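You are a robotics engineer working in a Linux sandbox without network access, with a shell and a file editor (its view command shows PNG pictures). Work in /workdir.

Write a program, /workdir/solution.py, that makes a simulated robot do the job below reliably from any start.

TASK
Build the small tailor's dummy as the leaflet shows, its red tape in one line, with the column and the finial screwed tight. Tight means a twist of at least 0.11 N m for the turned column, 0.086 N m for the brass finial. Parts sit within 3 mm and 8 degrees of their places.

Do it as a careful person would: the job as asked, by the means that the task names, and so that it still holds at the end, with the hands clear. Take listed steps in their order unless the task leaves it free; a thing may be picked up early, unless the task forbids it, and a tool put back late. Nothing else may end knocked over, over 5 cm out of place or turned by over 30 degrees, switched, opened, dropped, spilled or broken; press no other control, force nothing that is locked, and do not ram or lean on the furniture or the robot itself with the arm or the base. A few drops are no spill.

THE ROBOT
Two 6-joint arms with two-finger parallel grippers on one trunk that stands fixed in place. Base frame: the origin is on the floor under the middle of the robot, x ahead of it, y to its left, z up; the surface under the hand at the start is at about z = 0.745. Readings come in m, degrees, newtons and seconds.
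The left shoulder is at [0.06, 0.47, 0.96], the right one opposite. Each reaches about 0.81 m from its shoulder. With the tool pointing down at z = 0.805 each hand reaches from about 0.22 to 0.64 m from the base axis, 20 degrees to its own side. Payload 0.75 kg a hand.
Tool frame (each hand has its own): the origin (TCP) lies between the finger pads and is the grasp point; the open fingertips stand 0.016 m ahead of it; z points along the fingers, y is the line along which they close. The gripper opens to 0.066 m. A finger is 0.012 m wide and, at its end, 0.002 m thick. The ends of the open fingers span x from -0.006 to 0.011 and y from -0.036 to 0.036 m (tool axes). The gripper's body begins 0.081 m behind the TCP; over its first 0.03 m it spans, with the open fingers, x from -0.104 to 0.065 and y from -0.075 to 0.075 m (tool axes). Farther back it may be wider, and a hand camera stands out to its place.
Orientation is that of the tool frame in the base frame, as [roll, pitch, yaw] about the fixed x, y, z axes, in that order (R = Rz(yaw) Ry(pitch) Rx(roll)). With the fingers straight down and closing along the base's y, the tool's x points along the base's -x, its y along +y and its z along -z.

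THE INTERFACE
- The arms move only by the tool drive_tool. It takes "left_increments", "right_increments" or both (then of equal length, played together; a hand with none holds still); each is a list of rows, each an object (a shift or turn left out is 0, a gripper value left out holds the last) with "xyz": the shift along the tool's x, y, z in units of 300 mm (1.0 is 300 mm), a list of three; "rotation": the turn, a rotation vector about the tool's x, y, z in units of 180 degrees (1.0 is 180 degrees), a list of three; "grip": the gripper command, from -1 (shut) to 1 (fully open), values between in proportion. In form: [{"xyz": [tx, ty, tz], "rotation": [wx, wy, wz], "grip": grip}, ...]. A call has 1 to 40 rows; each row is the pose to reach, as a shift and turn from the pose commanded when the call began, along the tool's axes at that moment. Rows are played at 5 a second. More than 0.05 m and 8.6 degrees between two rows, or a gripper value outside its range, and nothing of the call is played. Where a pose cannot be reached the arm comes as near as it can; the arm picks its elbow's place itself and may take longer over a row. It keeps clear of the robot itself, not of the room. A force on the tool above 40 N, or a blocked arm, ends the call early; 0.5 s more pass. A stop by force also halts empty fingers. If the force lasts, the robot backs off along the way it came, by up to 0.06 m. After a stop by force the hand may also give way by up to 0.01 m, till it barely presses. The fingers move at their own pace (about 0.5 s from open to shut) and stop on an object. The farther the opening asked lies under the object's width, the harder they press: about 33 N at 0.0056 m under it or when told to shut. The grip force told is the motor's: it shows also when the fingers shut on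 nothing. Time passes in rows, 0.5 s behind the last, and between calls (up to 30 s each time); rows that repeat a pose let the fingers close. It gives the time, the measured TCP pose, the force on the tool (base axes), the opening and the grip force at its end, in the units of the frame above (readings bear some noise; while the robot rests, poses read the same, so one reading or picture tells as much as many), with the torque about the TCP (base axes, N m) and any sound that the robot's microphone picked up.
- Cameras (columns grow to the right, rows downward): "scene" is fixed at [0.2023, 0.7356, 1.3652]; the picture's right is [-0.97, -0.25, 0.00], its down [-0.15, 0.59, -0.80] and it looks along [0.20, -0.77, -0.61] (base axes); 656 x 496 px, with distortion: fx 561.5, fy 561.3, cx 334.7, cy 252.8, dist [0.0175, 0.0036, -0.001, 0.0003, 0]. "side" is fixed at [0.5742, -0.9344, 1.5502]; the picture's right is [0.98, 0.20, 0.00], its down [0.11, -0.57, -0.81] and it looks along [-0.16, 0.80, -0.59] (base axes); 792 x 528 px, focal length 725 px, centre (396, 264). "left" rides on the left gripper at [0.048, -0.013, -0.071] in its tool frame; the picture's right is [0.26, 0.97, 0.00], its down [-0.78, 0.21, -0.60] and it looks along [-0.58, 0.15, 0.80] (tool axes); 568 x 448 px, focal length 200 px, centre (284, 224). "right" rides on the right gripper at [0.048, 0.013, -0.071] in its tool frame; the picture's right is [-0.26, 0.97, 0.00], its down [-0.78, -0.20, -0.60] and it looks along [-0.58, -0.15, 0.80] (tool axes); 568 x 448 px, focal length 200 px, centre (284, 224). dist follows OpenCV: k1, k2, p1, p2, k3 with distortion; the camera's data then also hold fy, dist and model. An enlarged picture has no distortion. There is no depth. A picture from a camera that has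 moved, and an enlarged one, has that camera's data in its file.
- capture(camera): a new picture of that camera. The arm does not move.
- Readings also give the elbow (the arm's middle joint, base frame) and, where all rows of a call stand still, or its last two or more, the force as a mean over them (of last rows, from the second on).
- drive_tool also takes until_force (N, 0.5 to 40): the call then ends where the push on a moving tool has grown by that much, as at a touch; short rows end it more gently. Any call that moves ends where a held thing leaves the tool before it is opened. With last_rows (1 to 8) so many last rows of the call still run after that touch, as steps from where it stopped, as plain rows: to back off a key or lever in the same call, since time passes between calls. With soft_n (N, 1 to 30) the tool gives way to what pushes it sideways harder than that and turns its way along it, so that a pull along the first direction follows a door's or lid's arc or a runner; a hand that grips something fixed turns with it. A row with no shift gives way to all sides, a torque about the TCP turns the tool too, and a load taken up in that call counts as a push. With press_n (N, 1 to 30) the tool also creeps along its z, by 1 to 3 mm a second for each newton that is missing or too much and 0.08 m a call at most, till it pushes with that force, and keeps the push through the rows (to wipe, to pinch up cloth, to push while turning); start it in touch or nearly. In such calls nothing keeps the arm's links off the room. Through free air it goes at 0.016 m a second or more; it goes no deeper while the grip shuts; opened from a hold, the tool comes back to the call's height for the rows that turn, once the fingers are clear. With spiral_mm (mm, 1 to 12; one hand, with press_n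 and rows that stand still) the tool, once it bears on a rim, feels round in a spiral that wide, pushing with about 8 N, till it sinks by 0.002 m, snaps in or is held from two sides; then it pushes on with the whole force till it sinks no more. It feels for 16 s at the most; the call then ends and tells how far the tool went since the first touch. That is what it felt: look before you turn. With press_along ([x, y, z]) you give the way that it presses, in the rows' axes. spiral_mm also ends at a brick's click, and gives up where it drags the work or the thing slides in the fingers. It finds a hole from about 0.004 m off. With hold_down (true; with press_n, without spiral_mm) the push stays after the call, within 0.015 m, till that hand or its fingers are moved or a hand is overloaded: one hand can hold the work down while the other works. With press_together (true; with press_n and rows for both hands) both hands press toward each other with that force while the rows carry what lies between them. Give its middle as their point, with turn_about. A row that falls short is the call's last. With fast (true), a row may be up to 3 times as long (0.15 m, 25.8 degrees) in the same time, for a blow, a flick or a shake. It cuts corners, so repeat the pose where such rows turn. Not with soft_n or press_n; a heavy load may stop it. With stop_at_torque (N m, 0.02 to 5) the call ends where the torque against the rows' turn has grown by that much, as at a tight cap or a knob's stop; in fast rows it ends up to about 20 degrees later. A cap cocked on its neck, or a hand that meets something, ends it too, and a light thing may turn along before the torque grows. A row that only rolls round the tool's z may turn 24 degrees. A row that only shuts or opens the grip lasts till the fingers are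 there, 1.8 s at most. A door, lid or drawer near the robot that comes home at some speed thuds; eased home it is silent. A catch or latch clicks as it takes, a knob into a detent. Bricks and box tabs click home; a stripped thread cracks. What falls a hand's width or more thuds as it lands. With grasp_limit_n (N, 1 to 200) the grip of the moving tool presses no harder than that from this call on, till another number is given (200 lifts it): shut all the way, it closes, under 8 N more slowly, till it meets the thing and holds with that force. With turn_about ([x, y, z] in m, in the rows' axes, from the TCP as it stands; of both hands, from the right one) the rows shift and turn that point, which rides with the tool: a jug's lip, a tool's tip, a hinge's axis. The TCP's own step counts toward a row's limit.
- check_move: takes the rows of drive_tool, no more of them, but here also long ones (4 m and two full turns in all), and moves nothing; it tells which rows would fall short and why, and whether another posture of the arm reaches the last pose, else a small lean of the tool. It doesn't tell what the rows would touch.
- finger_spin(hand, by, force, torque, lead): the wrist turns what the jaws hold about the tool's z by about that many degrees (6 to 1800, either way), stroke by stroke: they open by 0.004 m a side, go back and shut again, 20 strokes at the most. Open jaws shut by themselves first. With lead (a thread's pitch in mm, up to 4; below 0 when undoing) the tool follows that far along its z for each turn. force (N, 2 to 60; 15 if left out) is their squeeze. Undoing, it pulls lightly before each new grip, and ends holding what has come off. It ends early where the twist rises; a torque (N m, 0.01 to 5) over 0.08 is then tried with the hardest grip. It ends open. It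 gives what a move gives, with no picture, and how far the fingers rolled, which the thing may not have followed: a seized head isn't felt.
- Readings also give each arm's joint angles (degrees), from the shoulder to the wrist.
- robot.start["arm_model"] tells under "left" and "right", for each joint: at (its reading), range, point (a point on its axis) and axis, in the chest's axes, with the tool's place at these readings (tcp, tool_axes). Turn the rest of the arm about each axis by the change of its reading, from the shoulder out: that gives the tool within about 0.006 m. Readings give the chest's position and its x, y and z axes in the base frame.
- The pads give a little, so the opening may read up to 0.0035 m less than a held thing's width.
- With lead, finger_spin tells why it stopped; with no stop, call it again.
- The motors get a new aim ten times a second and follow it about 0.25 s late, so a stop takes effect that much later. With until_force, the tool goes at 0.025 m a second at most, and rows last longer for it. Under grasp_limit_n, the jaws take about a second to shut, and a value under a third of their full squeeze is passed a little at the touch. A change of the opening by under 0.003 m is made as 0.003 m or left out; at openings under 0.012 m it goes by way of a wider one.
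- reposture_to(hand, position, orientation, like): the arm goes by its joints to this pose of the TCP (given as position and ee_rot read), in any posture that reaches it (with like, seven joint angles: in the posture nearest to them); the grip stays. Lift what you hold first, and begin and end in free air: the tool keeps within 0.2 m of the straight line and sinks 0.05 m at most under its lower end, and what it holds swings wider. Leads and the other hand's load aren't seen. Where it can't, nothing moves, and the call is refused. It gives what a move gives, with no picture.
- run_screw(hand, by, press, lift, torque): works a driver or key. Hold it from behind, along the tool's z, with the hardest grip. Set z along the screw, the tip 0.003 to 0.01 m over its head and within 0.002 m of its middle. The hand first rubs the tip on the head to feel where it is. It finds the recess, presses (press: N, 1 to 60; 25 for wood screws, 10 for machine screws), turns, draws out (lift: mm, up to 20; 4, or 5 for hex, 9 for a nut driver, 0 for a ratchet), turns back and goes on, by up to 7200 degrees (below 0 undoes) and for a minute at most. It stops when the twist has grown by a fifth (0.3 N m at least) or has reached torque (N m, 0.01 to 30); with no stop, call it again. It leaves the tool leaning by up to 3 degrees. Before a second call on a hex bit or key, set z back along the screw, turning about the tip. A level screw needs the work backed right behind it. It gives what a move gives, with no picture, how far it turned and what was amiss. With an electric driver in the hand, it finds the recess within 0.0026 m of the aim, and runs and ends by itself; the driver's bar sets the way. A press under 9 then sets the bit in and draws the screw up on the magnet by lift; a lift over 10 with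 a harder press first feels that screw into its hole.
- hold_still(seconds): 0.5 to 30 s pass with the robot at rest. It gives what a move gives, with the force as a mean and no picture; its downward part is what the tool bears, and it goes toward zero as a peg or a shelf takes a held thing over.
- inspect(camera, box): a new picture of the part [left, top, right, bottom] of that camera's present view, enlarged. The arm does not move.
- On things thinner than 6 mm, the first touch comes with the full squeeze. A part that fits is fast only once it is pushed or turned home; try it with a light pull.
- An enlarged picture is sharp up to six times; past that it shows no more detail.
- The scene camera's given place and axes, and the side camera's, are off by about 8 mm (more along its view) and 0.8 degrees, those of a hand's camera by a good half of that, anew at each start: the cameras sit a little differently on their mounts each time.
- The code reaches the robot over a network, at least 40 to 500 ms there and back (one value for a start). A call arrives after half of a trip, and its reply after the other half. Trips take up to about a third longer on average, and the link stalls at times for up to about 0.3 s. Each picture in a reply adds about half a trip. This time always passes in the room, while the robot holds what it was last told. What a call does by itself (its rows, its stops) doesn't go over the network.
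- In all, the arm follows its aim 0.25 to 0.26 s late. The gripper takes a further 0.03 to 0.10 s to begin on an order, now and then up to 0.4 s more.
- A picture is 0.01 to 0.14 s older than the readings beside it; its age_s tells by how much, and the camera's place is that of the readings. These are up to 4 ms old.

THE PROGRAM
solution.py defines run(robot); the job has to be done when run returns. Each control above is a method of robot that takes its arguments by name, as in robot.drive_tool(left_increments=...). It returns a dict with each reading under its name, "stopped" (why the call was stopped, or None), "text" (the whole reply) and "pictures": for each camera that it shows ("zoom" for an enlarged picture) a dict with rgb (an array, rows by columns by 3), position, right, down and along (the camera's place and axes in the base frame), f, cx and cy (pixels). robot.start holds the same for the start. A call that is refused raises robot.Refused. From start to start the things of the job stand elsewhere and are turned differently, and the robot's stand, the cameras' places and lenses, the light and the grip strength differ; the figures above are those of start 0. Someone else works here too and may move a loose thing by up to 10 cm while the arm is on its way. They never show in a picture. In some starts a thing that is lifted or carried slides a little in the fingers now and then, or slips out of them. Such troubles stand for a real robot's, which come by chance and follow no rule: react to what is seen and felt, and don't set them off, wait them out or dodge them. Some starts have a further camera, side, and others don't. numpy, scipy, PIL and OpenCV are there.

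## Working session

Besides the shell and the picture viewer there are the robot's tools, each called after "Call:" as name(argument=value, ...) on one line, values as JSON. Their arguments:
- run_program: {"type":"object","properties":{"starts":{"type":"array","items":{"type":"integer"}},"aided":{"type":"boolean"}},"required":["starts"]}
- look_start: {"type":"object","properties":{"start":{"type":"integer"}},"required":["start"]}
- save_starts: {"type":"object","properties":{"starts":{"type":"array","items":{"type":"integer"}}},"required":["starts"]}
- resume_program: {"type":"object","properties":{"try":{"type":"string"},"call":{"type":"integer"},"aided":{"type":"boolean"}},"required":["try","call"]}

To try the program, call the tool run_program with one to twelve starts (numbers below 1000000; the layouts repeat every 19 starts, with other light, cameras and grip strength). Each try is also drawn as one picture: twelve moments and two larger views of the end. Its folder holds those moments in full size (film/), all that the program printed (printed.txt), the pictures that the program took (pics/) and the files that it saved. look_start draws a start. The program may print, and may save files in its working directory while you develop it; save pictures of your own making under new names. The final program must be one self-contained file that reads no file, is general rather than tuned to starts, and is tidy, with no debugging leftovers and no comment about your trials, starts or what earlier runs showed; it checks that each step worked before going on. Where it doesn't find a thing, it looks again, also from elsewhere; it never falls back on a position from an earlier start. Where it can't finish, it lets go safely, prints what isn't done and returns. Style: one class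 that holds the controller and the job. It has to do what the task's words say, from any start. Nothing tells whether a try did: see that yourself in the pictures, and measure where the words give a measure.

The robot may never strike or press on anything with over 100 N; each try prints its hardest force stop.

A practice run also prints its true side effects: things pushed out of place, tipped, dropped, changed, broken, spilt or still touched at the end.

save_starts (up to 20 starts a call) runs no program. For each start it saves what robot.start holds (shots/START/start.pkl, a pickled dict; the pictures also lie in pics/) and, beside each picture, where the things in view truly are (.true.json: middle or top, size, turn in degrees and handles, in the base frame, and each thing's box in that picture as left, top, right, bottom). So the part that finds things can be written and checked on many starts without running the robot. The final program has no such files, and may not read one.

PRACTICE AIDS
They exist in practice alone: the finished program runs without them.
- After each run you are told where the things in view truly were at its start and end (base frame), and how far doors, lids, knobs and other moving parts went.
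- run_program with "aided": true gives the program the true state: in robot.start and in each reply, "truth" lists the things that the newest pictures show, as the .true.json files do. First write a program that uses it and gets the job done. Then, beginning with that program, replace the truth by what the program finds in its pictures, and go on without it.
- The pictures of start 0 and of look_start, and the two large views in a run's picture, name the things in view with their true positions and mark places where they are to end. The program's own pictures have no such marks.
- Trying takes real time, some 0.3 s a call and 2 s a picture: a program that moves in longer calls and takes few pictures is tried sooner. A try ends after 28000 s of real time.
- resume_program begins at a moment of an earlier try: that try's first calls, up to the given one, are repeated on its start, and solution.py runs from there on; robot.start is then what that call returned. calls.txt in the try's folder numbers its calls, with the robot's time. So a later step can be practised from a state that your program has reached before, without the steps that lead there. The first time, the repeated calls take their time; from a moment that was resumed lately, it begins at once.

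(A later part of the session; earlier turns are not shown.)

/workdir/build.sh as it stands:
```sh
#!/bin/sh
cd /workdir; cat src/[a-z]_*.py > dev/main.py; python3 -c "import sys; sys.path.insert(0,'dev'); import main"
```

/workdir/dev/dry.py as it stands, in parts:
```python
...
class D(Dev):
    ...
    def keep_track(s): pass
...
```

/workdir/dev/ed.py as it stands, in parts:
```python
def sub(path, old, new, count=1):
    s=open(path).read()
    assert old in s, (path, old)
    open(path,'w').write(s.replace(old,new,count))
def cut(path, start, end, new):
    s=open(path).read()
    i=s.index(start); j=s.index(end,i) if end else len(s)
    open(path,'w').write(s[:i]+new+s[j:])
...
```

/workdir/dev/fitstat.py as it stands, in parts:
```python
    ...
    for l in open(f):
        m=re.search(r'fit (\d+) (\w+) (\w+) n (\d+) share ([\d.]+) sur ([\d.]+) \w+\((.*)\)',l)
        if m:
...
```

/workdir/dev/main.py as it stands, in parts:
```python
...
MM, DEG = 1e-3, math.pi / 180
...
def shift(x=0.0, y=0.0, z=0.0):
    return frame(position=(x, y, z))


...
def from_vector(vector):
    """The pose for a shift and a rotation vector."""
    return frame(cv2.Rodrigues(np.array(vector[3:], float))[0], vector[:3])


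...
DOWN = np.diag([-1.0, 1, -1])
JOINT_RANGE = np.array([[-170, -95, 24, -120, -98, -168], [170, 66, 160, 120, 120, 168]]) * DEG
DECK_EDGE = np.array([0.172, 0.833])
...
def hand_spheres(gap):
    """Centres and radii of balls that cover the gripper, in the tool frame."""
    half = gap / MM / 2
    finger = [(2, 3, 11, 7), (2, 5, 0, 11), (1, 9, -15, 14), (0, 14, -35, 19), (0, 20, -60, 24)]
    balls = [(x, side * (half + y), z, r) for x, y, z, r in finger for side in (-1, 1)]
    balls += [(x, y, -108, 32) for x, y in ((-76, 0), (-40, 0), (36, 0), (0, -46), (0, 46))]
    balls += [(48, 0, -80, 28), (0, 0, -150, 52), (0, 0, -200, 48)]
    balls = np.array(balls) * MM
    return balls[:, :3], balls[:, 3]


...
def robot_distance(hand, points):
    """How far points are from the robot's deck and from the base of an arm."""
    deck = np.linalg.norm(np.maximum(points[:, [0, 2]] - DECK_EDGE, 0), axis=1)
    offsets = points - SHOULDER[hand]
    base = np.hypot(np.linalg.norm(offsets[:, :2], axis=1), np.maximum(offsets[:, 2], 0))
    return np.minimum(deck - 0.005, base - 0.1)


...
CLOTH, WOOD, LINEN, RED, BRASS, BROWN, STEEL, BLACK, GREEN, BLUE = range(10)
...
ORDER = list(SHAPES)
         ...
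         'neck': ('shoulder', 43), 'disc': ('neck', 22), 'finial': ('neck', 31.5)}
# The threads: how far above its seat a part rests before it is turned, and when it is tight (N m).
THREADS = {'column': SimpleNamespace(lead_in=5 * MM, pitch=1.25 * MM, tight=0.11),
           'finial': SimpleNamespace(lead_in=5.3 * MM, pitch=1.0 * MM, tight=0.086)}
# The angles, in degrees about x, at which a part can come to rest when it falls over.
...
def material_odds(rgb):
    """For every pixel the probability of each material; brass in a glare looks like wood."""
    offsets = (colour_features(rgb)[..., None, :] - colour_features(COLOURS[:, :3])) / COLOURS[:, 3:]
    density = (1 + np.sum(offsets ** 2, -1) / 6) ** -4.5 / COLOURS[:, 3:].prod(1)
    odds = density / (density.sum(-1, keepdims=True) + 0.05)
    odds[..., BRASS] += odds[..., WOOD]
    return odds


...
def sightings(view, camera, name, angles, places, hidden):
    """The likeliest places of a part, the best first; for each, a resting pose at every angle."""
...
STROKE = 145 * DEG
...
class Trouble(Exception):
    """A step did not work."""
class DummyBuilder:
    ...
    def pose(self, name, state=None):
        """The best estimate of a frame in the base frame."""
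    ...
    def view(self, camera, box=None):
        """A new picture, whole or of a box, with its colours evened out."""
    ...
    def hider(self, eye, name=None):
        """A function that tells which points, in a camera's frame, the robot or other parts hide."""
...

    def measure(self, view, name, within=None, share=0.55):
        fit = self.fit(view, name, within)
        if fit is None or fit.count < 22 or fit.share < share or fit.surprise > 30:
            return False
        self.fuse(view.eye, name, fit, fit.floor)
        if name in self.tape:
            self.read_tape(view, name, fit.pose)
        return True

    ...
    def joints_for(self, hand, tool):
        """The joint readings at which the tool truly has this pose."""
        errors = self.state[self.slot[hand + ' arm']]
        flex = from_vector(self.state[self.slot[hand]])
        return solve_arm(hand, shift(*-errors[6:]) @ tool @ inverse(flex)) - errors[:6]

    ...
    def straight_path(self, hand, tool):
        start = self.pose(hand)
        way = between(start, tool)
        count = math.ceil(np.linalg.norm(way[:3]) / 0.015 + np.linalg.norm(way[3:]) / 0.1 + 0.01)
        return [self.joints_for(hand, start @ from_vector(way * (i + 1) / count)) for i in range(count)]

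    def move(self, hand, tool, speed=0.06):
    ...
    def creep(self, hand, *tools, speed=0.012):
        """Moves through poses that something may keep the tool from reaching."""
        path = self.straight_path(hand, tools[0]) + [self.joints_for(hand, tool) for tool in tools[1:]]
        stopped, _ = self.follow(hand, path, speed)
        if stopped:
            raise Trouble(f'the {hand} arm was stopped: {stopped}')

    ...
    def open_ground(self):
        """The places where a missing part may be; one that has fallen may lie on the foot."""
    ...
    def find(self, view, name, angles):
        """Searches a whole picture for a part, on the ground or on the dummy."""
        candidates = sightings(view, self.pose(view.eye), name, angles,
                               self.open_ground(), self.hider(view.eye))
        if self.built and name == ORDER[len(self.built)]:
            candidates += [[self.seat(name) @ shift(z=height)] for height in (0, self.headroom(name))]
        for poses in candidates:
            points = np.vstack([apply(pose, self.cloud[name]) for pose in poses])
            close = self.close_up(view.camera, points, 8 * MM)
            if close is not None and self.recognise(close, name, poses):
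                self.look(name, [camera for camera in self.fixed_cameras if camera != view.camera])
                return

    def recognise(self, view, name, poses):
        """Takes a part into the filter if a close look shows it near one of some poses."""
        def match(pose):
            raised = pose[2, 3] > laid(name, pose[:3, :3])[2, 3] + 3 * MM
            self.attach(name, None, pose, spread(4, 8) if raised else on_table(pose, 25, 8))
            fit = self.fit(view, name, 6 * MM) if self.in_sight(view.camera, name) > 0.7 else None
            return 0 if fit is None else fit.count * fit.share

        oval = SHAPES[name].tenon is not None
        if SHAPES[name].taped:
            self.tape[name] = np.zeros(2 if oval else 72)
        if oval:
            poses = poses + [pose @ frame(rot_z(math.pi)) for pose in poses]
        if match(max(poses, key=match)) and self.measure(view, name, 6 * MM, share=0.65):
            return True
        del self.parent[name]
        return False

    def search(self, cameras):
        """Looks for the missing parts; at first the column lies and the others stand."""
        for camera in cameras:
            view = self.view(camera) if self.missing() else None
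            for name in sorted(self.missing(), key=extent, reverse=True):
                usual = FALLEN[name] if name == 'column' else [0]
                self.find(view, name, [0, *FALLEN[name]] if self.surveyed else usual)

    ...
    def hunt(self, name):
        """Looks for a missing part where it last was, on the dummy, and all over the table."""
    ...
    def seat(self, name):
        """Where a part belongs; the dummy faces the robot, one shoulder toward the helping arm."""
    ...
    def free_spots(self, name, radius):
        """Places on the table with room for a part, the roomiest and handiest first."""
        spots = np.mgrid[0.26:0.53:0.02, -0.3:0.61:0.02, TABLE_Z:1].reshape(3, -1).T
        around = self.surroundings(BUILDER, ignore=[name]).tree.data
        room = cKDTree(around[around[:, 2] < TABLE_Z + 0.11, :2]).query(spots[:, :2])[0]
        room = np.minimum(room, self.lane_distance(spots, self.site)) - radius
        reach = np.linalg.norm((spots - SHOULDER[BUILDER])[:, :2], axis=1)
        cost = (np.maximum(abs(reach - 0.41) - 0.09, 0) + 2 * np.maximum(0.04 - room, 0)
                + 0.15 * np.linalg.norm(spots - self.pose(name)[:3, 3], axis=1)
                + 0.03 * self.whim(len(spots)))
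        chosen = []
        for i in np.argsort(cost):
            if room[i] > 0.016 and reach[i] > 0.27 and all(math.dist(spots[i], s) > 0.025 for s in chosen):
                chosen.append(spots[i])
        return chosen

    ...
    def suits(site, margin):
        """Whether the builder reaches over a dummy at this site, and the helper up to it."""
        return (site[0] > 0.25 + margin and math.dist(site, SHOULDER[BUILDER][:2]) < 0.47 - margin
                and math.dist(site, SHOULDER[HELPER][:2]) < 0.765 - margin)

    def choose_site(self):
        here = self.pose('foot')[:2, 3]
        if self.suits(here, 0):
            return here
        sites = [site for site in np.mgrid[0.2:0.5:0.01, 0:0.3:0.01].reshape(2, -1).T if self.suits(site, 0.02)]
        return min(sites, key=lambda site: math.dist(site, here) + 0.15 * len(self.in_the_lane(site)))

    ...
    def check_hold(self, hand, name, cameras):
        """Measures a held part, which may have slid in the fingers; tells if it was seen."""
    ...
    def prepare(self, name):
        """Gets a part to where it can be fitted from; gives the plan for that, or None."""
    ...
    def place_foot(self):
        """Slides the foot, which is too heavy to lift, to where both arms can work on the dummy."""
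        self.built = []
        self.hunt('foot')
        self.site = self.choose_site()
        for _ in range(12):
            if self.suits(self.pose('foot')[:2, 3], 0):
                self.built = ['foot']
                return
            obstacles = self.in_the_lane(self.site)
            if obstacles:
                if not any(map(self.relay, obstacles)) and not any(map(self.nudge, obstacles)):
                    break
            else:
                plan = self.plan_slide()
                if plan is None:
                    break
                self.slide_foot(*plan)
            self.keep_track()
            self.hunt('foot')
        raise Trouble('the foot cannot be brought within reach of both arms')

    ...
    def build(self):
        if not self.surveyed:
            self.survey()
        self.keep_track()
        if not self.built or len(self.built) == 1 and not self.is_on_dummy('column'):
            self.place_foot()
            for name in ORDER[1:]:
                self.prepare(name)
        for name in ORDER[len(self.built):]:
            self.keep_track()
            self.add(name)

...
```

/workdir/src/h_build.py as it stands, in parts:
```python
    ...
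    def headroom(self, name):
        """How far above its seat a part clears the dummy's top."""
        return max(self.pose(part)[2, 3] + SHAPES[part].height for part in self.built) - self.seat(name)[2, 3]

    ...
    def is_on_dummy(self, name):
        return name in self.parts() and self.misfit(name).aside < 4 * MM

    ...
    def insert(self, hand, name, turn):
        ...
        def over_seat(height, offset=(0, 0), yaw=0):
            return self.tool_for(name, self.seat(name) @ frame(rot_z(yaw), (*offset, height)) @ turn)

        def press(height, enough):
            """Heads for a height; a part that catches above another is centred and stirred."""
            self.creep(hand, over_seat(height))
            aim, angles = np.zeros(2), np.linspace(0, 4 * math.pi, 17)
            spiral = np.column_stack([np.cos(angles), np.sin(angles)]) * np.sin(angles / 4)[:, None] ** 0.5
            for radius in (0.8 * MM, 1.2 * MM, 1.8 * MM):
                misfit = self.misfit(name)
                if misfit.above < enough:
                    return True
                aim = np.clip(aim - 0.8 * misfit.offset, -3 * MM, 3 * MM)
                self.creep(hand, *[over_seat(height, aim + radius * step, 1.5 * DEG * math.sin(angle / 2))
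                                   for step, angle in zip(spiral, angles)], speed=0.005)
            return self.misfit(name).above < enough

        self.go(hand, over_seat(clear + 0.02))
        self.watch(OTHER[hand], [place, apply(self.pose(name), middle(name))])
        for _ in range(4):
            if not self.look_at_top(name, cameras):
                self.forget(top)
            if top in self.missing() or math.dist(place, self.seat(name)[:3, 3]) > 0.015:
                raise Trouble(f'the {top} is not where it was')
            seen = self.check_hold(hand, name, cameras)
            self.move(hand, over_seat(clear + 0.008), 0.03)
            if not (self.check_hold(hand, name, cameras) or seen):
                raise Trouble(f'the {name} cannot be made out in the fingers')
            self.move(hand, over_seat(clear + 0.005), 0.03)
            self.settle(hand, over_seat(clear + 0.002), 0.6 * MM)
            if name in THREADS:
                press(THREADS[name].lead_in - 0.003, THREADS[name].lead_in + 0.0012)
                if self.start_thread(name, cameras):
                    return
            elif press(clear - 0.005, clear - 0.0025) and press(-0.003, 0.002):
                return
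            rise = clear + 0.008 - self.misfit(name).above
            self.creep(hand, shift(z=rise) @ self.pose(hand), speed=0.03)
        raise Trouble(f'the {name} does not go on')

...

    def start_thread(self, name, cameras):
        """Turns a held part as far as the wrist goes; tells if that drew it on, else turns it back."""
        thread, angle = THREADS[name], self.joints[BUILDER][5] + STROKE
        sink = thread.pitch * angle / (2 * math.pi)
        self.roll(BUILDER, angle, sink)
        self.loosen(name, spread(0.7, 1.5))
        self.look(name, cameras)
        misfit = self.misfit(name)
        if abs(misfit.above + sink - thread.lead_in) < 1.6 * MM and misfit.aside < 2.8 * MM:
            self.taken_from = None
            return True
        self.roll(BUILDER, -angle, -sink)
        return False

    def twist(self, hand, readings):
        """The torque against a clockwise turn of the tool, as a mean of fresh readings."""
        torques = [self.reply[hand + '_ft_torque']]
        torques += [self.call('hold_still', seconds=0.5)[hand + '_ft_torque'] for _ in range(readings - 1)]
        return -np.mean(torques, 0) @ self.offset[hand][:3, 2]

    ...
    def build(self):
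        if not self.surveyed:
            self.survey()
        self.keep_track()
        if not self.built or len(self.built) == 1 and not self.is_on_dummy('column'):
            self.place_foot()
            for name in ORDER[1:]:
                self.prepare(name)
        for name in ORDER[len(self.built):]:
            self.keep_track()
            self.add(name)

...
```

```bash
cd /workdir; for d in runs/035_start* runs/033_start*; do echo $d; grep -e 'misfit column' -e 'misfit finial' -e 'creep left' -e regrip -e 'ADD' $d/log.txt | awk '/ADD column|ADD finial/{p=1;n=0} /regrip|ADD collar/{p=0} p&&/misfit/&&n++<6' | grep -v 'aside [0-9][0-9]' | sed -e 's/yaw [-0-9.]* //' | cut -c1-175 | awk '!s[$1]++' ; done 2>/dev/null | head -120
```

```text
runs/035_start12
[202 t191] misfit column aside 0.2 above 4.8 lean 0.2 turn 0.0 column(-0.6,0.4,-0.9,0,0.2) column [0.319, 0.247, 0.813] tilt 0 [[-0.2, 0.6, 5.6]]
[208 t199] misfit column aside 0.2 above 3.6 lean 0.3 turn 0.0 column(-0.4,0.5,-1.1,0,0.3) column [0.319, 0.247, 0.812] tilt 0 [[-1.0, 2.2, 7.5]]
[923 t945] misfit finial aside 1.0 above 5.8 lean 0.4 turn 0.0 finial(-0.5,0.8,-0.3,0,-0.6) finial [0.318, 0.249, 1.049] tilt 1 [[0.3, -0.8, 9.5]]
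[929 t953] misfit finial aside 1.5 above 5.2 lean 0.5 turn 0.0 finial(-0.1,0.7,0.1,0,-0.5) finial [0.318, 0.25, 1.048] tilt 1 [[-1.5, 0.4, 6.6]]
runs/035_start14
[327 t394] misfit column aside 0.4 above 5.0 lean 0.2 turn 0.0 column(0.4,5.3,-0.8,0,0.2) column [0.338, 0.119, 0.813] tilt 0 [[-1.0, 2.4, 8.8]]
[332 t402] misfit column aside 0.1 above 3.9 lean 0.3 turn 0.0 column(-0.2,5.1,-0.9,0,0.3) column [0.338, 0.119, 0.812] tilt 0 [[-0.6, 1.7, 5.2]]
[893 t1089] misfit finial aside 0.5 above 6.1 lean 0.4 turn 0.0 finial(-0.2,5.6,0.2,0,0.4) finial [0.337, 0.119, 1.049] tilt 0 [[1.3, -2.5, 3.5]]
[898 t1097] misfit finial aside 2.3 above 6.4 lean 0.5 turn 0.0 finial(0.3,6.9,0.5,0,0.5) finial [0.335, 0.12, 1.049] tilt 0 [[0.6, 1.3, -1.6]]
[900 t1106] misfit finial aside 1.3 above 7.2 lean 0.9 turn 0.0 finial(0.2,5.4,1.3,0,-0.1) finial [0.336, 0.121, 1.049] tilt 1 [[0.9, -0.5, -2.0]]
[926 t1119] misfit finial aside 0.1 above 6.2 lean 0.7 turn 0.0 finial(-0.5,5.8,0.5,0,-0.3) finial [0.339, 0.126, 1.049] tilt 1 [[2.3, -3.7, 2.7]]
[931 t1127] misfit finial aside 1.7 above 6.7 lean 1.7 turn 0.0 finial(-0.2,5.9,1,0,0.7) finial [0.338, 0.127, 1.049] tilt 1 [[0.2, -0.2, -0.2]]
runs/035_start16
[269 t304] misfit column aside 0.4 above 4.3 lean 0.2 turn 0.0 column(1.6,1.1,-1.5,0,0.2) column [0.285, 0.252, 0.813] tilt 0 [[-1.2, 1.8, 12.0]]
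[274 t312] misfit column aside 5.6 above 1.9 lean 6.0 turn 0.0 column(1.2,2.6,-3.1,0,6) column [0.285, 0.252, 0.812] tilt 0 [[-0.6, 0.0, 3.5]]
[276 t321] misfit column aside 0.6 above 1.2 lean 0.1 turn 0.0 column(1.2,1.1,-4.6,0,0.1) column [0.285, 0.252, 0.813] tilt 0 [[-1.8, -0.4, 4.1]]
[295 t335] misfit column aside 1.3 above 3.6 lean 0.2 turn 0.0 column(0.5,2.4,-2.2,0,0.2) column [0.285, 0.253, 0.813] tilt 0 [[-0.6, 2.0, 12.3]]
[300 t343] misfit column aside 7.5 above -0.1 lean 6.5 turn 0.0 column(-0.9,3.6,-5.1,0,6.5) column [0.285, 0.253, 0.812] tilt 0 [[0.4, -2.0, 0.2]]
runs/035_start23
[386 t371] misfit column aside 3.2 above 7.3 lean 0.7 turn 0.0 column(-2.4,3.8,-0.6,0,-0.3) column [0.406, 0.172, 0.815] tilt 1 [[0.2, -0.5, 7.5]]
[387 t377] misfit column aside 0.8 above 4.1 lean 0.3 turn 0.0 column(-3,4.8,-1.7,0,0.3) column [0.405, 0.174, 0.813] tilt 0 [[-3.1, 1.6, 3.3]]
[393 t385] misfit column aside 4.3 above 1.2 lean 3.8 turn 0.0 column(-4.2,4.5,-3.7,0,3.8) column [0.405, 0.174, 0.812] tilt 0 [[-0.8, 1.4, -1.4]]
[395 t394] misfit column aside 1.4 above 0.5 lean 0.2 turn 0.0 column(-3.5,4.3,-5.3,0,-0.8) column [0.405, 0.174, 0.813] tilt 1 [[0.1, -0.3, 1.1]]
[413 t404] misfit column aside 1.9 above 5.5 lean 0.3 turn 0.0 column(-2.8,6.4,-2.3,0,-1.7) column [0.407, 0.171, 0.815] tilt 2 [[0.0, 0.4, 7.6]]
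[1118 t1169] misfit finial aside 0.3 above 6.5 lean 0.3 turn 0.0 finial(-1.6,4.2,0.4,0,0.3) finial [0.404, 0.176, 1.049] tilt 0 [[1.6, -2.4, 3.3]]
[1119 t1175] misfit finial aside 1.8 above 6.0 lean 0.9 turn 0.0 finial(-1.7,4.3,-0.2,0,0.9) finial [0.404, 0.174, 1.049] tilt 0 [[-1.4, 1.2, 3.9]]
[1125 t1183] misfit finial aside 5.0 above 6.2 lean 1.9 turn 0.0 finial(-1.5,4.2,-0,0,-0.1) finial [0.403, 0.171, 1.049] tilt 2 [[-0.4, 0.9, 4.2]]
[1127 t1191] misfit finial aside 2.7 above 5.6 lean 1.7 turn 0.0 finial(-2.4,4.7,-0.6,0,0.7) finial [0.405, 0.173, 1.049] tilt 1 [[-1.9, 2.9, 2.7]]
[1152 t1205] misfit finial aside 0.5 above 6.8 lean 0.5 turn 0.0 finial(-1.9,4,0.7,0,-0.5) finial [0.408, 0.179, 1.049] tilt 1 [[1.3, -2.5, 2.5]]
runs/035_start25
[376 t503] misfit column aside 0.1 above 4.6 lean 0.0 turn 0.0 column(6.9,5.2,-1.2,0,0) column [0.36, 0.15, 0.813] tilt 0 [[-1.0, 1.7, 6.7]]
[381 t512] misfit column aside 0.4 above 3.7 lean 0.8 turn 0.0 column(7,5,-1.1,0,0.8) column [0.36, 0.15, 0.812] tilt 0 [[0.0, 0.7, 10.3]]
[928 t1346] misfit finial aside 0.5 above 6.6 lean 0.3 turn 0.0 finial(7.7,5.4,0.5,0,-0.7) finial [0.361, 0.149, 1.049] tilt 1 [[1.9, -2.6, 3.0]]
[929 t1352] misfit finial aside 2.0 above 6.7 lean 0.8 turn 0.0 finial(7.1,5.8,0.7,0,-0.2) finial [0.362, 0.147, 1.049] tilt 1 [[-1.3, 2.3, 0.9]]
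[930 t1359] misfit finial aside 0.8 above 6.4 lean 0.4 turn 0.0 finial(7.3,5.4,0.3,0,-0.6) finial [0.36, 0.149, 1.049] tilt 1 [[-1.7, 1.4, 0.2]]
[934 t1368] misfit finial aside 2.0 above 5.5 lean 0.5 turn 0.0 finial(7.1,5.3,0.5,0,0.5) finial [0.363, 0.15, 1.048] tilt 0 [[-1.0, 0.5, 2.2]]
runs/035_start28
[323 t359] misfit column aside 0.7 above 5.4 lean 0.1 turn 0.0 column(-4.1,-3.7,-0.4,0,0.1) column [0.386, 0.22, 0.813] tilt 0 [[-2.4, 0.6, 9.8]]
[329 t368] misfit column aside 0.4 above 4.1 lean 0.3 turn 0.0 column(-4.2,-3.3,-0.7,0,0.3) column [0.386, 0.22, 0.812] tilt 0 [[-0.6, 1.8, 7.4]]
[928 t1067] misfit finial aside 1.1 above 6.5 lean 0.6 turn 0.0 finial(-4.1,-4.7,1,0,0.6) finial [0.387, 0.22, 1.049] tilt 0 [[-0.1, -1.4, 10.2]]
[929 t1073] misfit finial aside 1.0 above 6.5 lean 0.7 turn 0.0 finial(-3.7,-4.9,1,0,0.7) finial [0.386, 0.22, 1.049] tilt 0 [[-2.5, 1.8, 4.5]]
[930 t1080] misfit finial aside 0.4 above 6.6 lean 1.0 turn 0.0 finial(-3.9,-4.2,1.1,0,1) finial [0.386, 0.22, 1.049] tilt 0 [[-1.0, 0.5, 4.2]]
[931 t1087] misfit finial aside 0.3 above 6.6 lean 0.7 turn 0.0 finial(-4.5,-4.9,1.1,0,0.7) finial [0.387, 0.221, 1.049] tilt 0 [[-1.9, 0.3, 4.9]]
[936 t1095] misfit finial aside 2.5 above 5.8 lean 0.8 turn 0.0 finial(-3.9,-4.2,1.3,0,-0.2) finial [0.388, 0.222, 1.048] tilt 1 [[0.2, -0.4, 2.5]]
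runs/035_start29
[291 t344] misfit column aside 0.8 above 4.6 lean 0.2 turn 0.0 column(-0.7,1.6,-1.2,0,0.2) column [0.396, 0.178, 0.813] tilt 0 [[-2.1, 1.4, 10.6]]
[297 t352] misfit column aside 0.3 above 3.7 lean 0.4 turn 0.0 column(-0.1,0.9,-1.1,0,0.4) column [0.396, 0.178, 0.812] tilt 0 [[-2.7, 0.1, 8.4]]
[918 t1153] misfit finial aside 1.1 above 6.7 lean 0.7 turn 0.0 finial(-0.5,1,0.5,0,0.7) finial [0.396, 0.178, 1.049] tilt 0 [[0.1, -0.4, 11.2]]
[919 t1159] misfit finial aside 0.8 above 6.8 lean 0.4 turn 0.0 finial(-0.5,1.2,0.6,0,0.4) finial [0.396, 0.178, 1.049] tilt 0 [[-3.4, 2.2, 3.7]]
[920 t1166] misfit finial aside 0.5 above 6.7 lean 0.7 turn 0.0 finial(-0.8,0.9,0.5,0,0.7) finial [0.397, 0.179, 1.049] tilt 0 [[-1.7, 1.9, 5.1]]
[921 t1173] misfit finial aside 0.6 above 6.9 lean 0.6 turn 0.0 finial(-0.7,1.4,0.7,0,0.6) finial [0.396, 0.179, 1.049] tilt 0 [[-1.7, 0.8, 3.8]]
[926 t1182] misfit finial aside 1.6 above 5.7 lean 1.1 turn 0.0 finial(0.4,0.4,0.5,0,0.1) finial [0.397, 0.18, 1.048] tilt 1 [[-1.7, 0.9, 3.9]]
runs/035_start32
[186 t204] misfit column aside 0.4 above 4.7 lean 0.1 turn 0.0 column(-2.2,-1.3,-1,0,0.1) column [0.319, 0.199, 0.813] tilt 0 [[1.2, 1.5, 8.1]]
[192 t213] misfit column aside 0.2 above 3.5 lean 0.4 turn 0.0 column(-2.5,-1.3,-1.2,0,0.4) column [0.319, 0.199, 0.812] tilt 0 [[-1.1, -0.1, 7.6]]
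[819 t975] misfit finial aside 0.6 above 6.6 lean 0.6 turn 0.0 finial(-1.3,-1,0.4,0,-1.4) finial [0.318, 0.197, 1.049] tilt 2 [[1.6, -1.9, 4.0]]
[820 t981] misfit finial aside 1.2 above 6.4 lean 0.6 turn 0.0 finial(-1.5,-1.4,0.2,0,-0.4) finial [0.317, 0.197, 1.049] tilt 1 [[-1.2, 0.8, 3.1]]
[826 t989] misfit finial aside 2.1 above 5.6 lean 0.2 turn 0.0 finial(-2.5,-0.5,-0.6,0,-0.8) finial [0.318, 0.195, 1.049] tilt 1 [[0.1, 0.5, 2.5]]
runs/035_start41
[237 t298] misfit column aside 0.2 above 4.5 lean 0.2 turn 0.0 column(1.9,-5.6,-1.2,0,0.2) column [0.306, 0.234, 0.813] tilt 0 [[-0.4, 1.4, 11.8]]
[242 t307] misfit column aside 0.5 above 3.5 lean 0.8 turn 0.0 column(1.7,-5.8,-1.2,0,0.8) column [0.306, 0.234, 0.812] tilt 0 [[0.3, 1.6, 5.1]]
[797 t1021] misfit finial aside 1.0 above 5.8 lean 0.4 turn 0.0 finial(1.8,-6.4,0,0,-0.6) finial [0.305, 0.236, 1.049] tilt 1 [[1.6, -1.5, 5.6]]
[802 t1029] misfit finial aside 0.7 above 5.2 lean 1.0 turn 0.0 finial(1.3,-5.5,0.5,0,1) finial [0.304, 0.236, 1.048] tilt 0 [[0.7, -0.2, 4.3]]
runs/035_start43
[175 t214] misfit column aside 0.4 above 4.7 lean 0.2 turn 0.0 column(3.1,0.2,-1.1,0,0.2) column [0.351, 0.115, 0.813] tilt 0 [[0.2, 1.4, 6.7]]
[181 t222] misfit column aside 0.5 above 3.6 lean 0.3 turn 0.0 column(3,-0.3,-1.1,0,0.3) column [0.351, 0.115, 0.812] tilt 0 [[-1.4, 1.7, 7.2]]
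[840 t1098] misfit finial aside 0.1 above 6.2 lean 0.6 turn 0.0 finial(2.9,0.2,0.1,0,0.6) finial [0.35, 0.115, 1.049] tilt 0 [[1.3, -3.2, 3.9]]
[846 t1106] misfit finial aside 1.3 above 5.8 lean 0.5 turn 0.0 finial(2.7,-0.8,-0.2,0,-0.5) finial [0.349, 0.116, 1.049] tilt 1 [[0.0, -0.4, -0.2]]
runs/035_start45
[285 t325] misfit column aside 0.3 above 4.5 lean 0.1 turn 0.0 column(2.7,3.9,-1.3,0,0.1) column [0.386, 0.164, 0.813] tilt 0 [[-2.1, 1.6, 8.8]]
[290 t333] misfit column aside 0.5 above 3.7 lean 0.8 turn 0.0 column(2.4,4.3,-1.1,0,0.8) column [0.386, 0.164, 0.812] tilt 0 [[-2.1, 2.5, 5.4]]
[827 t1011] misfit finial aside 0.2 above 5.8 lean 0.6 turn 0.0 finial(1.3,4.8,-0.2,0,-0.4) finial [0.386, 0.165, 1.049] tilt 1 [[1.9, -3.0, 2.8]]
[832 t1019] misfit finial aside 1.0 above 5.6 lean 1.3 turn 0.0 finial(1.2,4.9,0.6,0,0.3) finial [0.385, 0.165, 1.048] tilt 1 [[2.0, -1.5, 5.0]]
runs/035_start8
[186 t238] misfit column aside 3.3 above 7.3 lean 0.8 turn 0.0 column(0.4,-1.4,-1.5,0,-3.2) column [0.264, 0.228, 0.816] tilt 4 [[-0.7, 1.9, 15.7]]
[187 t245] misfit column aside 1.3 above 3.7 lean 0.3 turn 0.0 column(-0.4,0.1,-2.1,0,0.3) column [0.263, 0.228, 0.813] tilt 0 [[-0.8, 1.4, 2.3]]
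[192 t254] misfit column aside 0.3 above 3.3 lean 1.5 turn 0.0 column(0.4,2.3,-1.6,0,1.5) column [0.263, 0.228, 0.812] tilt 0 [[0.4, 2.4, 1.1]]
[1066 t1675] misfit finial aside 0.9 above 6.2 lean 0.3 turn 0.0 finial(-0.8,-0.1,0.2,0,0.3) finial [0.262, 0.228, 1.049] tilt 0 [[0.0, -0.6, 8.0]]
[1070 t1684] misfit finial aside 0.4 above 5.1 lean 0.5 turn 0.0 finial(0.1,0.4,0,0,0.5) finial [0.261, 0.228, 1.048] tilt 0 [[0.4, -0.6, 5.5]]
runs/033_start0
runs/033_start12
runs/033_start3
runs/033_start9
```

```bash
cd /workdir/dev; cp -r ../src /tmp/src_035; python3 - <<'E'
from ed import *
sub(A,"JOINT_RANGE = np.array([[-170, -95, 24, -120, -98, -168], [170, 66, 160, 120, 120, 168]]) * DEG",
      "JOINT_RANGE = np.array([[-170, -95, 24, -82, -98, -168], [170, 66, 160, 82, 120, 168]]) * DEG")
sub(A,"np.minimum(deck - 0.005, base - 0.1)","np.minimum(deck - 0.012, base - 0.1)")
sub(F,"np.mgrid[0.26:0.53:0.02,","np.mgrid[0.27:0.54:0.02,")
sub(B,'''    """For every pixel the probability of each material; brass in a glare looks like wood."""''',
      '''    """For every pixel the probability of each material, with glare and shade allowed for."""''')
sub(B,'''    odds[..., BRASS] += odds[..., WOOD]
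''','''    odds[..., BRASS] += odds[..., WOOD]
    odds[..., WOOD] += odds[..., BROWN] * (rgb[..., 1] > 50)
''')
sub(B,'''# The threads: how far above its seat a part rests before it is turned, and when it is tight (N m).
THREADS = {'column': SimpleNamespace(lead_in=5 * MM, pitch=1.25 * MM, tight=0.11),
           'finial': SimpleNamespace(lead_in=5.3 * MM, pitch=1.0 * MM, tight=0.086)}''',
'''# The threads: how far above its seat a part rests before it is turned, above which height
# it has missed the thread, the pitch, and the twist that counts as tight (N m).
THREADS = {'column': SimpleNamespace(lead_in=5 * MM, missed=6.2 * MM, pitch=1.25 * MM, tight=0.11),
           'finial': SimpleNamespace(lead_in=5.3 * MM, missed=7.6 * MM, pitch=1.0 * MM, tight=0.086)}''')
sub(D,'''        return [self.joints_for(hand, start @ from_vector(way * (i + 1) / count)) for i in range(count)]
''','''        path = [self.joints_for(hand, start @ from_vector(way * (i + 1) / count)) for i in range(count)]
        if abs(np.diff([self.joints[hand], *path], axis=0)).max() > 1.5:
            raise Trouble(f'the {hand} wrist would have to flip over')
        return path
''')
sub(H,'''            return self.misfit(name).above < enough

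''','''            return self.misfit(name).above < enough

        def start(thread):
            """Presses a part onto its thread and turns it about that, as far as the wrist goes."""
            height = thread.lead_in - 0.003
            press(height, thread.lead_in + 0.0012)
            self.check_hold(hand, name, cameras)
            misfit = self.misfit(name)
            if misfit.above > thread.missed or misfit.aside > 3.5 * MM:
                return False
            self.taken_from = None
            self.creep(hand, *[over_seat(height - thread.pitch * angle / (2 * math.pi), yaw=-angle)
                               for angle in np.linspace(0, self.joints[hand][5] + STROKE, 30)], speed=0.11)
            return True

''')
sub(H,'''                press(THREADS[name].lead_in - 0.003, THREADS[name].lead_in + 0.0012)
                if self.start_thread(name, cameras):
                    return
''','''                if start(THREADS[name]):
                    return
''')
cut(H,'    def start_thread(self','    def twist(self','')
sub(G,'''        self.built = []
        self.hunt('foot')
        self.site = self.choose_site()
        for _ in range(12):
            if self.suits(self.pose('foot')[:2, 3], 0):
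                self.built = ['foot']
                return
''','''        for count in range(12):
            self.hunt('foot')
            self.built, self.site = ['foot'], self.site if count else self.choose_site()
            self.hunt('column')
            if self.suits(self.pose('foot')[:2, 3], 0) or self.is_on_dummy('column'):
                return
            self.built = []
''')
sub(G,'''            self.keep_track()
            self.hunt('foot')
        raise''','''            self.keep_track()
        raise''')
sub(S,'''        candidates = sightings(view, self.pose(view.eye), name, angles,
                               self.open_ground(), self.hider(view.eye))
        if self.built and name == ORDER[len(self.built)]:
            candidates += [[self.seat(name) @ shift(z=height)] for height in (0, self.headroom(name))]
        for poses in candidates:
''','''        candidates = []
        if self.built and name == ORDER[len(self.built)]:
            candidates = [[self.seat(name) @ shift(z=height)] for height in (0, self.headroom(name))]
        candidates += sightings(view, self.pose(view.eye), name, angles,
                                self.open_ground(), self.hider(view.eye))
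        for poses in candidates:
''')
E
cat ed.py; sed -i "/def start_thread/d" dry.py; cd ..; ./build.sh; grep -n "def insert" -A62 src/h_build.py
```

```text
def sub(path, old, new, count=1):
    s=open(path).read()
    assert old in s, (path, old)
    open(path,'w').write(s.replace(old,new,count))
def cut(path, start, end, new):
    s=open(path).read()
    i=s.index(start); j=s.index(end,i) if end else len(s)
    open(path,'w').write(s[:i]+new+s[j:])
import glob
A,B,C,D,E,S,F,G,H=sorted(glob.glob('/workdir/src/[a-z]_*.py'))
43:    def insert(self, hand, name, turn):
44-        """Lowers a held part onto its seat, or starts it on its thread."""
45-        cameras = [hand, OTHER[hand], *self.fixed_cameras]
46-        top, place, clear = self.built[-1], self.seat(name)[:3, 3], self.headroom(name)
47-
48-        def over_seat(height, offset=(0, 0), yaw=0):
49-            return self.tool_for(name, self.seat(name) @ frame(rot_z(yaw), (*offset, height)) @ turn)
50-
51-        def press(height, enough):
52-            """Heads for a height; a part that catches above another is centred and stirred."""
53-            self.creep(hand, over_seat(height))
54-            aim, angles = np.zeros(2), np.linspace(0, 4 * math.pi, 17)
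55-            spiral = np.column_stack([np.cos(angles), np.sin(angles)]) * np.sin(angles / 4)[:, None] ** 0.5
56-            for radius in (0.8 * MM, 1.2 * MM, 1.8 * MM):
57-                misfit = self.misfit(name)
58-                if misfit.above < enough:
59-                    return True
60-                aim = np.clip(aim - 0.8 * misfit.offset, -3 * MM, 3 * MM)
61-                self.creep(hand, *[over_seat(height, aim + radius * step, 1.5 * DEG * math.sin(angle / 2))
62-                                   for step, angle in zip(spiral, angles)], speed=0.005)
63-            return self.misfit(name).above < enough
64-
65-        def start(thread):
66-            """Presses a part onto its thread and turns it about that, as far as the wrist goes."""
67-            height = thread.lead_in - 0.003
68-            press(height, thread.lead_in + 0.0012)
69-            self.check_hold(hand, name, cameras)
70-            misfit = self.misfit(name)
71-            if misfit.above > thread.missed or misfit.aside > 3.5 * MM:
72-                return False
73-            self.taken_from = None
74-            self.creep(hand, *[over_seat(height - thread.pitch * angle / (2 * math.pi), yaw=-angle)
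75-                               for angle in np.linspace(0, self.joints[hand][5] + STROKE, 30)], speed=0.11)
76-            return True
77-
78-        self.go(hand, over_seat(clear + 0.02))
79-        self.watch(OTHER[hand], [place, apply(self.pose(name), middle(name))])
80-        for _ in range(4):
81-            if not self.look_at_top(name, cameras):
82-                self.forget(top)
83-            if top in self.missing() or math.dist(place, self.seat(name)[:3, 3]) > 0.015:
84-                raise Trouble(f'the {top} is not where it was')
85-            seen = self.check_hold(hand, name, cameras)
86-            self.move(hand, over_seat(clear + 0.008), 0.03)
87-            if not (self.check_hold(hand, name, cameras) or seen):
88-                raise Trouble(f'the {name} cannot be made out in the fingers')
89-            self.move(hand, over_seat(clear + 0.005), 0.03)
90-            self.settle(hand, over_seat(clear + 0.002), 0.6 * MM)
91-            if name in THREADS:
92-                if start(THREADS[name]):
93-                    return
94-            elif press(clear - 0.005, clear - 0.0025) and press(-0.003, 0.002):
95-                return
96-            rise = clear + 0.008 - self.misfit(name).above
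97-            self.creep(hand, shift(z=rise) @ self.pose(hand), speed=0.03)
98-        raise Trouble(f'the {name} does not go on')
99-
100-    def roll(self, hand, angle, sink):
101-        """Turns the tool clockwise about its own axis and lets it sink meanwhile."""
102-        count = math.ceil(abs(angle) / (8 * DEG))
103-        stopped = self.play(hand, [self.command[hand] @ frame(rot_z(angle * part), (0, 0, sink * part))
104-                                   for part in np.linspace(0, 1, count + 1)[1:]])
105-        if stopped:
```

```bash
cd /workdir/dev; python3 - <<'E'
from ed import *
sub(H,'''            for name in ORDER[1:]:
                self.prepare(name)
''','''            for name in ORDER[1:]:
                if not self.is_on_dummy(name):
                    self.prepare(name)
''')
import glob,re,collections
d=collections.defaultdict(list)
for f in glob.glob('/workdir/runs/03[15]_start*/log.txt'):
    last={}
    for l in open(f):
        m=re.search(r'fit (\d+) (\w+) (\w+) n (\d+) share ([\d.]+)',l)
        if m: last[m[2],m[3]]=(int(m[4]),float(m[5]))
        m=re.search(r'found (\w+) (\w+)\((.*)\)',l)
        if m:
            e=[abs(float(x)) for x in m[3].split(',')]
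            d[m[2]].append((*last[m[1],m[2]],m[1][:2]+('!' if max(e[:3])>25 else '')))
for k,v in d.items(): print(k,sorted(v)[:9])
E
cd ..; ./build.sh; export OMP_NUM_THREADS=1 OPENBLAS_NUM_THREADS=1; (python3 dev/dry.py 0 1 2 3 4 5 6 7 8 9 > /tmp/d1.txt &  python3 dev/dry.py 10 11 12 13 14 15 16 17 18 > /tmp/d2.txt; wait); cat /tmp/d1.txt /tmp/d2.txt | cut -c1-330
```

```text
foot [(56, 0.71, 'sc'), (66, 0.76, 'sc'), (70, 0.69, 'sc'), (70, 0.69, 'sc'), (76, 0.74, 'sc'), (78, 0.74, 'sc'), (81, 0.79, 'sc'), (83, 0.81, 'sc'), (84, 0.8, 'sc')]
hip [(87, 0.75, 'sc'), (130, 0.76, 'sc'), (146, 0.66, 'si'), (158, 0.84, 'sc'), (159, 0.82, 'sc'), (162, 0.84, 'si'), (163, 0.85, 'si'), (170, 0.85, 'sc'), (185, 0.86, 'si')]
shoulder [(83, 0.78, 'le'), (90, 0.66, 'sc'), (115, 0.93, 'le'), (120, 0.91, 'sc'), (120, 0.91, 'sc'), (134, 0.83, 'sc'), (135, 0.91, 'sc'), (136, 0.92, 'sc'), (140, 0.96, 'sc')]
waist [(138, 0.9, 'sc'), (138, 0.9, 'sc'), (145, 0.87, 'sc'), (147, 0.89, 'sc'), (159, 0.92, 'sc'), (166, 0.93, 'sc'), (169, 0.87, 'sc'), (170, 0.88, 'sc'), (178, 0.95, 'sc')]
chest [(96, 0.79, 'le'), (96, 0.83, 'le'), (110, 0.69, 'le'), (113, 0.8, 'ri'), (117, 0.77, 'sc'), (124, 0.87, 'le'), (141, 0.82, 'le'), (145, 0.7, 'si'), (148, 0.87, 'sc')]
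neck [(23, 0.88, 'le!'), (49, 0.7, 'sc'), (51, 0.81, 'sc'), (54, 0.65, 'sc'), (55, 0.66, 'sc'), (57, 0.67, 'si'), (59, 0.71, 'si'), (61, 0.77, 'le'), (62, 0.68, 'le')]
collar [(49, 0.67, 'sc'), (49, 0.67, 'sc'), (56, 0.72, 'sc'), (62, 0.69, 'le'), (66, 0.87, 'sc'), (67, 0.8, 'sc'), (67, 0.88, 'sc'), (67, 0.91, 'sc'), (67, 0.99, 'sc')]
finial [(39, 0.7, 'sc'), (39, 0.95, 'sc'), (40, 0.95, 'sc'), (40, 1.0, 'sc'), (42, 1.0, 'sc'), (42, 1.0, 'sc'), (44, 1.0, 'sc'), (45, 0.98, 'sc'), (46, 1.0, 'sc')]
disc [(37, 0.67, 'sc'), (37, 0.67, 'sc'), (47, 0.81, 'sc'), (47, 0.81, 'sc'), (50, 0.89, 'sc'), (51, 0.91, 'sc'), (51, 0.94, 'sc'), (52, 0.96, 'sc'), (53, 0.91, 'sc')]
column [(63, 0.8, 'si'), (68, 0.87, 'sc'), (72, 0.81, 'sc'), (74, 0.89, 'sc'), (77, 0.66, 'si'), (78, 0.66, 'si'), (78, 0.83, 'le'), (81, 0.75, 'le'), (82, 1.0, 'sc')]
The dummy is built.
0 5s sim 663 col:r15>(27,0) nec:r-30>(43,10) fin:l-15>(45,18) col:l0 col:l-15 hip:l15 wai:l0 che:r-30 sho:l0 nec:l15 dis:l0 fin:l0
The dummy is built.
1 5s sim 667 [y0.8] foo:l-15>(33,12) col:r-30>(27,2) hip:l42>(43,34) col:l0 col:l0 hip:l0 wai:l0 che:r-30 sho:l-15 nec:l0 dis:l-30 fin:l0
The dummy is built.
2 5s sim 678 [y1.0] foo:l0>(37,16) col:r30>(31,4) nec:r-15>(27,10) col:l0 col:l0 hip:r-42 wai:l0 che:l-30 sho:l0 nec:l0 dis:l15 fin:l0
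The dummy is built.
3 5s sim 707 col:l-15>(32,1) col:l-30>(29,4) nec:r-42>(43,10) col:l0 col:l0 hip:l-15 wai:l0 che:l-30 sho:l0 nec:l0 dis:l15 fin:l0
The dummy is built.
4 6s sim 744 col:l0>(27,16) fin:l0>(35,6) [y0.7] foo:l-30>(39,18) col:r-30>(27,4) hip:r-15>(45,4) che:r0>(37,-1) col:l0 col:l0 hip:l-15 wai:l0 che:l-15 sho:l0 nec:l0 dis:l0 fin:l0
The dummy is built.
5 4s sim 605 col:l-30>(37,32) col:l0 col:l-15 hip:r-30 wai:l0 che:l-15 sho:l0 nec:l0 dis:l0 fin:l0
The dummy is built.
6 6s sim 702 [y1.0] foo:l0>(35,14) col:r15>(27,2) hip:r0>(37,-1) fin:l0>(27,22) col:l0 col:l0 hip:l15 wai:l0 che:r-42 sho:l0 nec:r-42 dis:l0 fin:l0
EXC RuntimeError('no hand can fit the finial from where it is') build:41 < run:2050 < <module>:47
7 21s sim 946 col:l0>(33,27) [y0.6] foo:l-30>(37,16) col:l15>(49,22) che:r-15>(27,0) nec:l0>(27,10) NUDGE>(19,56) NUDGE>(19,62) NUDGE>(19,56) NUDGE>(19,62) NUDGE>(19,56) NUDGE>(19,62) NUDGE>(19,56) NUDGE>(19,62) col:l0 col:l0 hip:r-42 wai:l0 che:l0 sho:l0 nec:l-15 dis:l0 NUDGE>(19,56) NUDGE>(19,62) NUDGE>(19,56) NUDGE>(19,62) NU
The dummy is built.
8 4s sim 643 col:l15>(47,18) col:l0 col:l15 hip:l-30 wai:l0 che:l0 sho:l0 nec:l0 dis:l30 fin:l0
The dummy is built.
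9 6s sim 680 col:l30>(29,8) col:l0>(31,4) col:l-15>(30,4) col:l0 col:l0 hip:l-30 wai:l0 che:l-15 sho:l0 nec:l30 dis:l0 fin:l0
The dummy is built.
10 6s sim 716 col:l0>(35,30) fin:l0>(49,26) [y0.6] foo:l-30>(39,18) col:l15>(27,20) che:r-15>(27,10) col:l0 col:l0 hip:l0 wai:l0 che:l0 sho:l0 nec:l0 dis:l0 fin:l0
The dummy is built.
11 5s sim 673 [y1.0] foo:l0>(33,21) col:l15>(51,26) fin:l0>(31,6) col:l0 col:l0 hip:l0 wai:l0 che:l-30 sho:l0 nec:l-30 dis:l-15 fin:l0
The dummy is built.
12 5s sim 684 col:l15>(41,12) hip:r15>(27,10) col:l0 col:l0 hip:l0 wai:l0 che:l15 sho:l0 nec:l0 dis:l-15 fin:l0
The dummy is built.
13 5s sim 685 col:r-30>(29,4) col:l0>(46,28) col:l-42>(47,27) col:l0 col:l0 hip:r-42 wai:l0 che:l0 sho:l0 nec:l15 dis:l0 fin:l0
The dummy is built.
14 5s sim 688 col:r15>(27,2) dis:l0>(27,22) [y1.0] foo:r-30>(33,12) col:l0 col:l0 hip:r-30 wai:l0 che:r-30 sho:l-15 nec:l-30 dis:l0 fin:l0
The dummy is built.
15 5s sim 668 [y1.0] foo:l0>(30,22) col:l15>(47,24) fin:l0>(27,4) col:l0 col:l0 hip:l42 wai:l0 che:l0 sho:l0 nec:l0 dis:l15 fin:l0
The dummy is built.
16 6s sim 697 col:l0>(39,10) [y1.0] foo:l0>(33,21) col:l15>(45,16) che:l-54>(49,26) col:l0 col:l0 hip:l0 wai:l0 che:l0 sho:l-15 nec:l30 dis:l0 fin:l0
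The dummy is built.
17 5s sim 649 col:l15>(45,16) nec:l-30>(49,22) fin:l-15>(43,34) col:l0 col:l-15 hip:r-30 wai:l0 che:r-30 sho:l-15 nec:l0 dis:l0 fin:l0
The dummy is built.
18 4s sim 656 [y1.0] foo:l0>(35,20) col:r15>(31,4) col:l0 col:l0 hip:l-30 wai:l0 che:l0 sho:l0 nec:l15 dis:l42 fin:l0
```

```bash
cd /workdir/dev; python3 - <<'E'
from ed import *
sub(A,"deck - 0.012","deck - 0.005")
sub(A,'''    balls += [(x, y, -108, 32) for x, y in ((-76, 0), (-40, 0), (36, 0), (0, -46), (0, 46))]
''','''    balls += [(x, 0, -108, 32) for x in (-76, -40, 36)] + [(0, y, -108, 38) for y in (-46, 46)]
''')
sub(C,'''    def measure(self, view, name, within=None, share=0.55):
        fit = self.fit(view, name, within)
        if fit is None or fit.count < 22 or''','''    def measure(self, view, name, within=None, count=22, share=0.55):
        fit = self.fit(view, name, within)
        if fit is None or fit.count < count or''')
sub(S,"self.measure(view, name, 6 * MM, share=0.65)","self.measure(view, name, 6 * MM, count=28, share=0.65)")
E
cd ..; ./build.sh; export OMP_NUM_THREADS=1 OPENBLAS_NUM_THREADS=1; (python3 dev/dry.py 0 1 2 3 4 5 6 7 8 9 > /tmp/d1.txt &  python3 dev/dry.py 10 11 12 13 14 15 16 17 18 > /tmp/d2.txt; wait); cat /tmp/d1.txt /tmp/d2.txt | grep -v 'is built' | cut -c1-230; head -30 dev/fall.py
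```

```text
0 6s sim 663 col:r15>(27,0) nec:r-30>(43,10) fin:l-15>(45,18) col:l0 col:l-15 hip:l15 wai:l0 che:r-30 sho:l0 nec:l15 dis:l0 fin:l0
1 5s sim 663 [y0.8] foo:l-15>(33,12) col:r-30>(27,2) hip:l42>(43,34) col:l0 col:l0 hip:l0 wai:l0 che:r-30 sho:l-15 nec:l0 dis:l-30 fin:l0
2 5s sim 680 [y1.0] foo:l0>(37,16) col:r30>(31,4) nec:r-15>(27,10) col:l0 col:l0 hip:r-42 wai:l0 che:l-30 sho:l0 nec:l0 dis:l15 fin:l0
3 6s sim 704 col:l-15>(32,1) col:l0>(28,4) nec:r-42>(43,10) col:l0 col:l0 hip:l-15 wai:l0 che:l-30 sho:l0 nec:l0 dis:l15 fin:l0
4 7s sim 744 col:l0>(27,16) fin:l0>(35,6) [y0.7] foo:l-30>(39,18) col:r-30>(27,4) hip:r-15>(45,4) che:r0>(37,-1) col:l0 col:l0 hip:l-15 wai:l0 che:l-15 sho:l0 nec:l0 dis:l0 fin:l0
5 5s sim 610 col:l15>(37,32) col:l0 col:l-15 hip:r-30 wai:l0 che:l-15 sho:l0 nec:l0 dis:l0 fin:l0
6 6s sim 705 [y1.0] foo:l0>(35,14) col:r15>(27,2) hip:r0>(37,-1) fin:l0>(27,22) col:l0 col:l0 hip:l15 wai:l0 che:r-42 sho:l0 nec:r-42 dis:l0 fin:l0
7 7s sim 751 col:l0>(33,27) [y0.6] foo:l-30>(37,16) col:l15>(49,22) che:r-15>(27,0) nec:l0>(27,10) fin:l30>(37,56) col:l0 col:l0 hip:r-42 wai:l0 che:l0 sho:l0 nec:l0 dis:l0 fin:l0
8 4s sim 637 col:l15>(47,18) col:l0 col:l0 hip:l-30 wai:l0 che:l0 sho:l0 nec:l0 dis:l30 fin:l0
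9 6s sim 679 col:l15>(29,8) col:l0>(31,4) col:l-15>(30,4) col:l0 col:l0 hip:l-30 wai:l0 che:l-15 sho:l0 nec:l30 dis:l0 fin:l0
10 6s sim 716 col:l0>(35,30) fin:l0>(49,26) [y0.6] foo:l-30>(39,18) col:l15>(27,20) che:r-15>(27,10) col:l0 col:l0 hip:l0 wai:l0 che:l0 sho:l0 nec:l0 dis:l0 fin:l0
11 5s sim 673 [y1.0] foo:l0>(33,21) col:l15>(51,26) fin:l0>(31,6) col:l0 col:l0 hip:l0 wai:l0 che:l-30 sho:l0 nec:l-30 dis:l-15 fin:l0
12 5s sim 685 col:l15>(41,12) hip:r15>(27,10) col:l0 col:l0 hip:l0 wai:l0 che:l15 sho:l0 nec:l0 dis:l-15 fin:l0
13 6s sim 685 col:r-30>(29,4) col:l0>(46,28) col:l-42>(47,27) col:l0 col:l0 hip:r-42 wai:l0 che:l0 sho:l0 nec:l15 dis:l0 fin:l0
14 6s sim 688 col:r15>(27,2) dis:l0>(27,22) [y1.0] foo:r-30>(33,12) col:l0 col:l0 hip:r-30 wai:l0 che:r-30 sho:l-15 nec:l-30 dis:l0 fin:l0
15 5s sim 668 [y1.0] foo:l0>(30,22) col:l15>(47,24) fin:l0>(27,4) col:l0 col:l0 hip:l42 wai:l0 che:l0 sho:l0 nec:l0 dis:l15 fin:l0
16 6s sim 697 col:l0>(39,10) [y1.0] foo:l0>(33,21) col:l15>(45,16) che:l-54>(49,26) col:l0 col:l0 hip:l0 wai:l0 che:l0 sho:l-15 nec:l30 dis:l0 fin:l0
17 5s sim 648 col:l15>(45,16) nec:l-30>(49,22) fin:l-15>(43,34) col:l0 col:l-15 hip:r-30 wai:l0 che:r-30 sho:l-15 nec:l0 dis:l0 fin:l0
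18 5s sim 655 [y1.0] foo:l0>(35,20) col:r15>(31,4) col:l0 col:l0 hip:l-30 wai:l0 che:l0 sho:l0 nec:l0 dis:l30 fin:l0
"""Offline: a part lies at a random place when its turn comes; can it be brought to its seat?"""
import sys; args=sys.argv[1:]; sys.argv=sys.argv[:1]; sys.path.insert(0,'/workdir/dev')
from dry import *
import copy, multiprocessing as mp
def prepared(n):
    b=D(Fake(n)); b.survey(); b.place_foot()
    for name in ORDER[1:]: b.prepare(name)
    b.clear_hands(); return b
def scene(n,k,b0):
    rng=np.random.default_rng(1000*n+k)
    b=copy.copy(b0)
    for f in ('state','covariance','parent','offset','joints','command','extra_lag','built'): setattr(b,f,copy.deepcopy(getattr(b0,f)))
    b.robot=Spy(copy.deepcopy(b0.robot.r)); b.log=[]
    name=rng.choice(['column']*4+['finial']*2+['neck']*2+ORDER[2:])
    for p in ORDER[1:ORDER.index(name)]:
        b.attach(p,None,b.seat(p),spread(.3,.3)); b.mount(p,0,spread(.3,.3)); b.built.append(p)
    lying=name in LYING_HOLDS and rng.random()<{'column':.9,'finial':.7,'neck':.5,'collar':.1,'disc':.1}.get(name,.3)
    around=b.surroundings(BUILDER,ignore=[name]); poses=resting_poses(name,rng.choice(FALLEN[name]) if lying else 0)
    edge=b.leaflet[:43]
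    while True:
        P=shift(rng.uniform(.2,.64),rng.uniform(-.25,.72))@frame(rot_z(rng.uniform(0,6.3)))@poses[rng.integers(len(poses))]
        pts=apply(P,b.cloud[name])
        near=edge[np.argmin(np.linalg.norm(edge[:,:2]-P[:2,3],axis=1))]
        if P[0,3]>near[0] and abs(P[1,3]-near[1])<.02: continue
        if around.tree.query(pts)[0].min()>.003 and all(math.dist(P[:2,3],b.pose(o)[:2,3])>SHAPES[o].rings[:,2].max() for o in b.parts() if o!=name) and pts[:,0].min()>.175: break
    b.attach(name,None,P,on_table(P,1,1)); return b,name,lying,P
def trial(n):
    b0=prepared(n); out=[]
    for k in range(N):
        b,name,lying,P=scene(n,k,b0); t=time.time()
```

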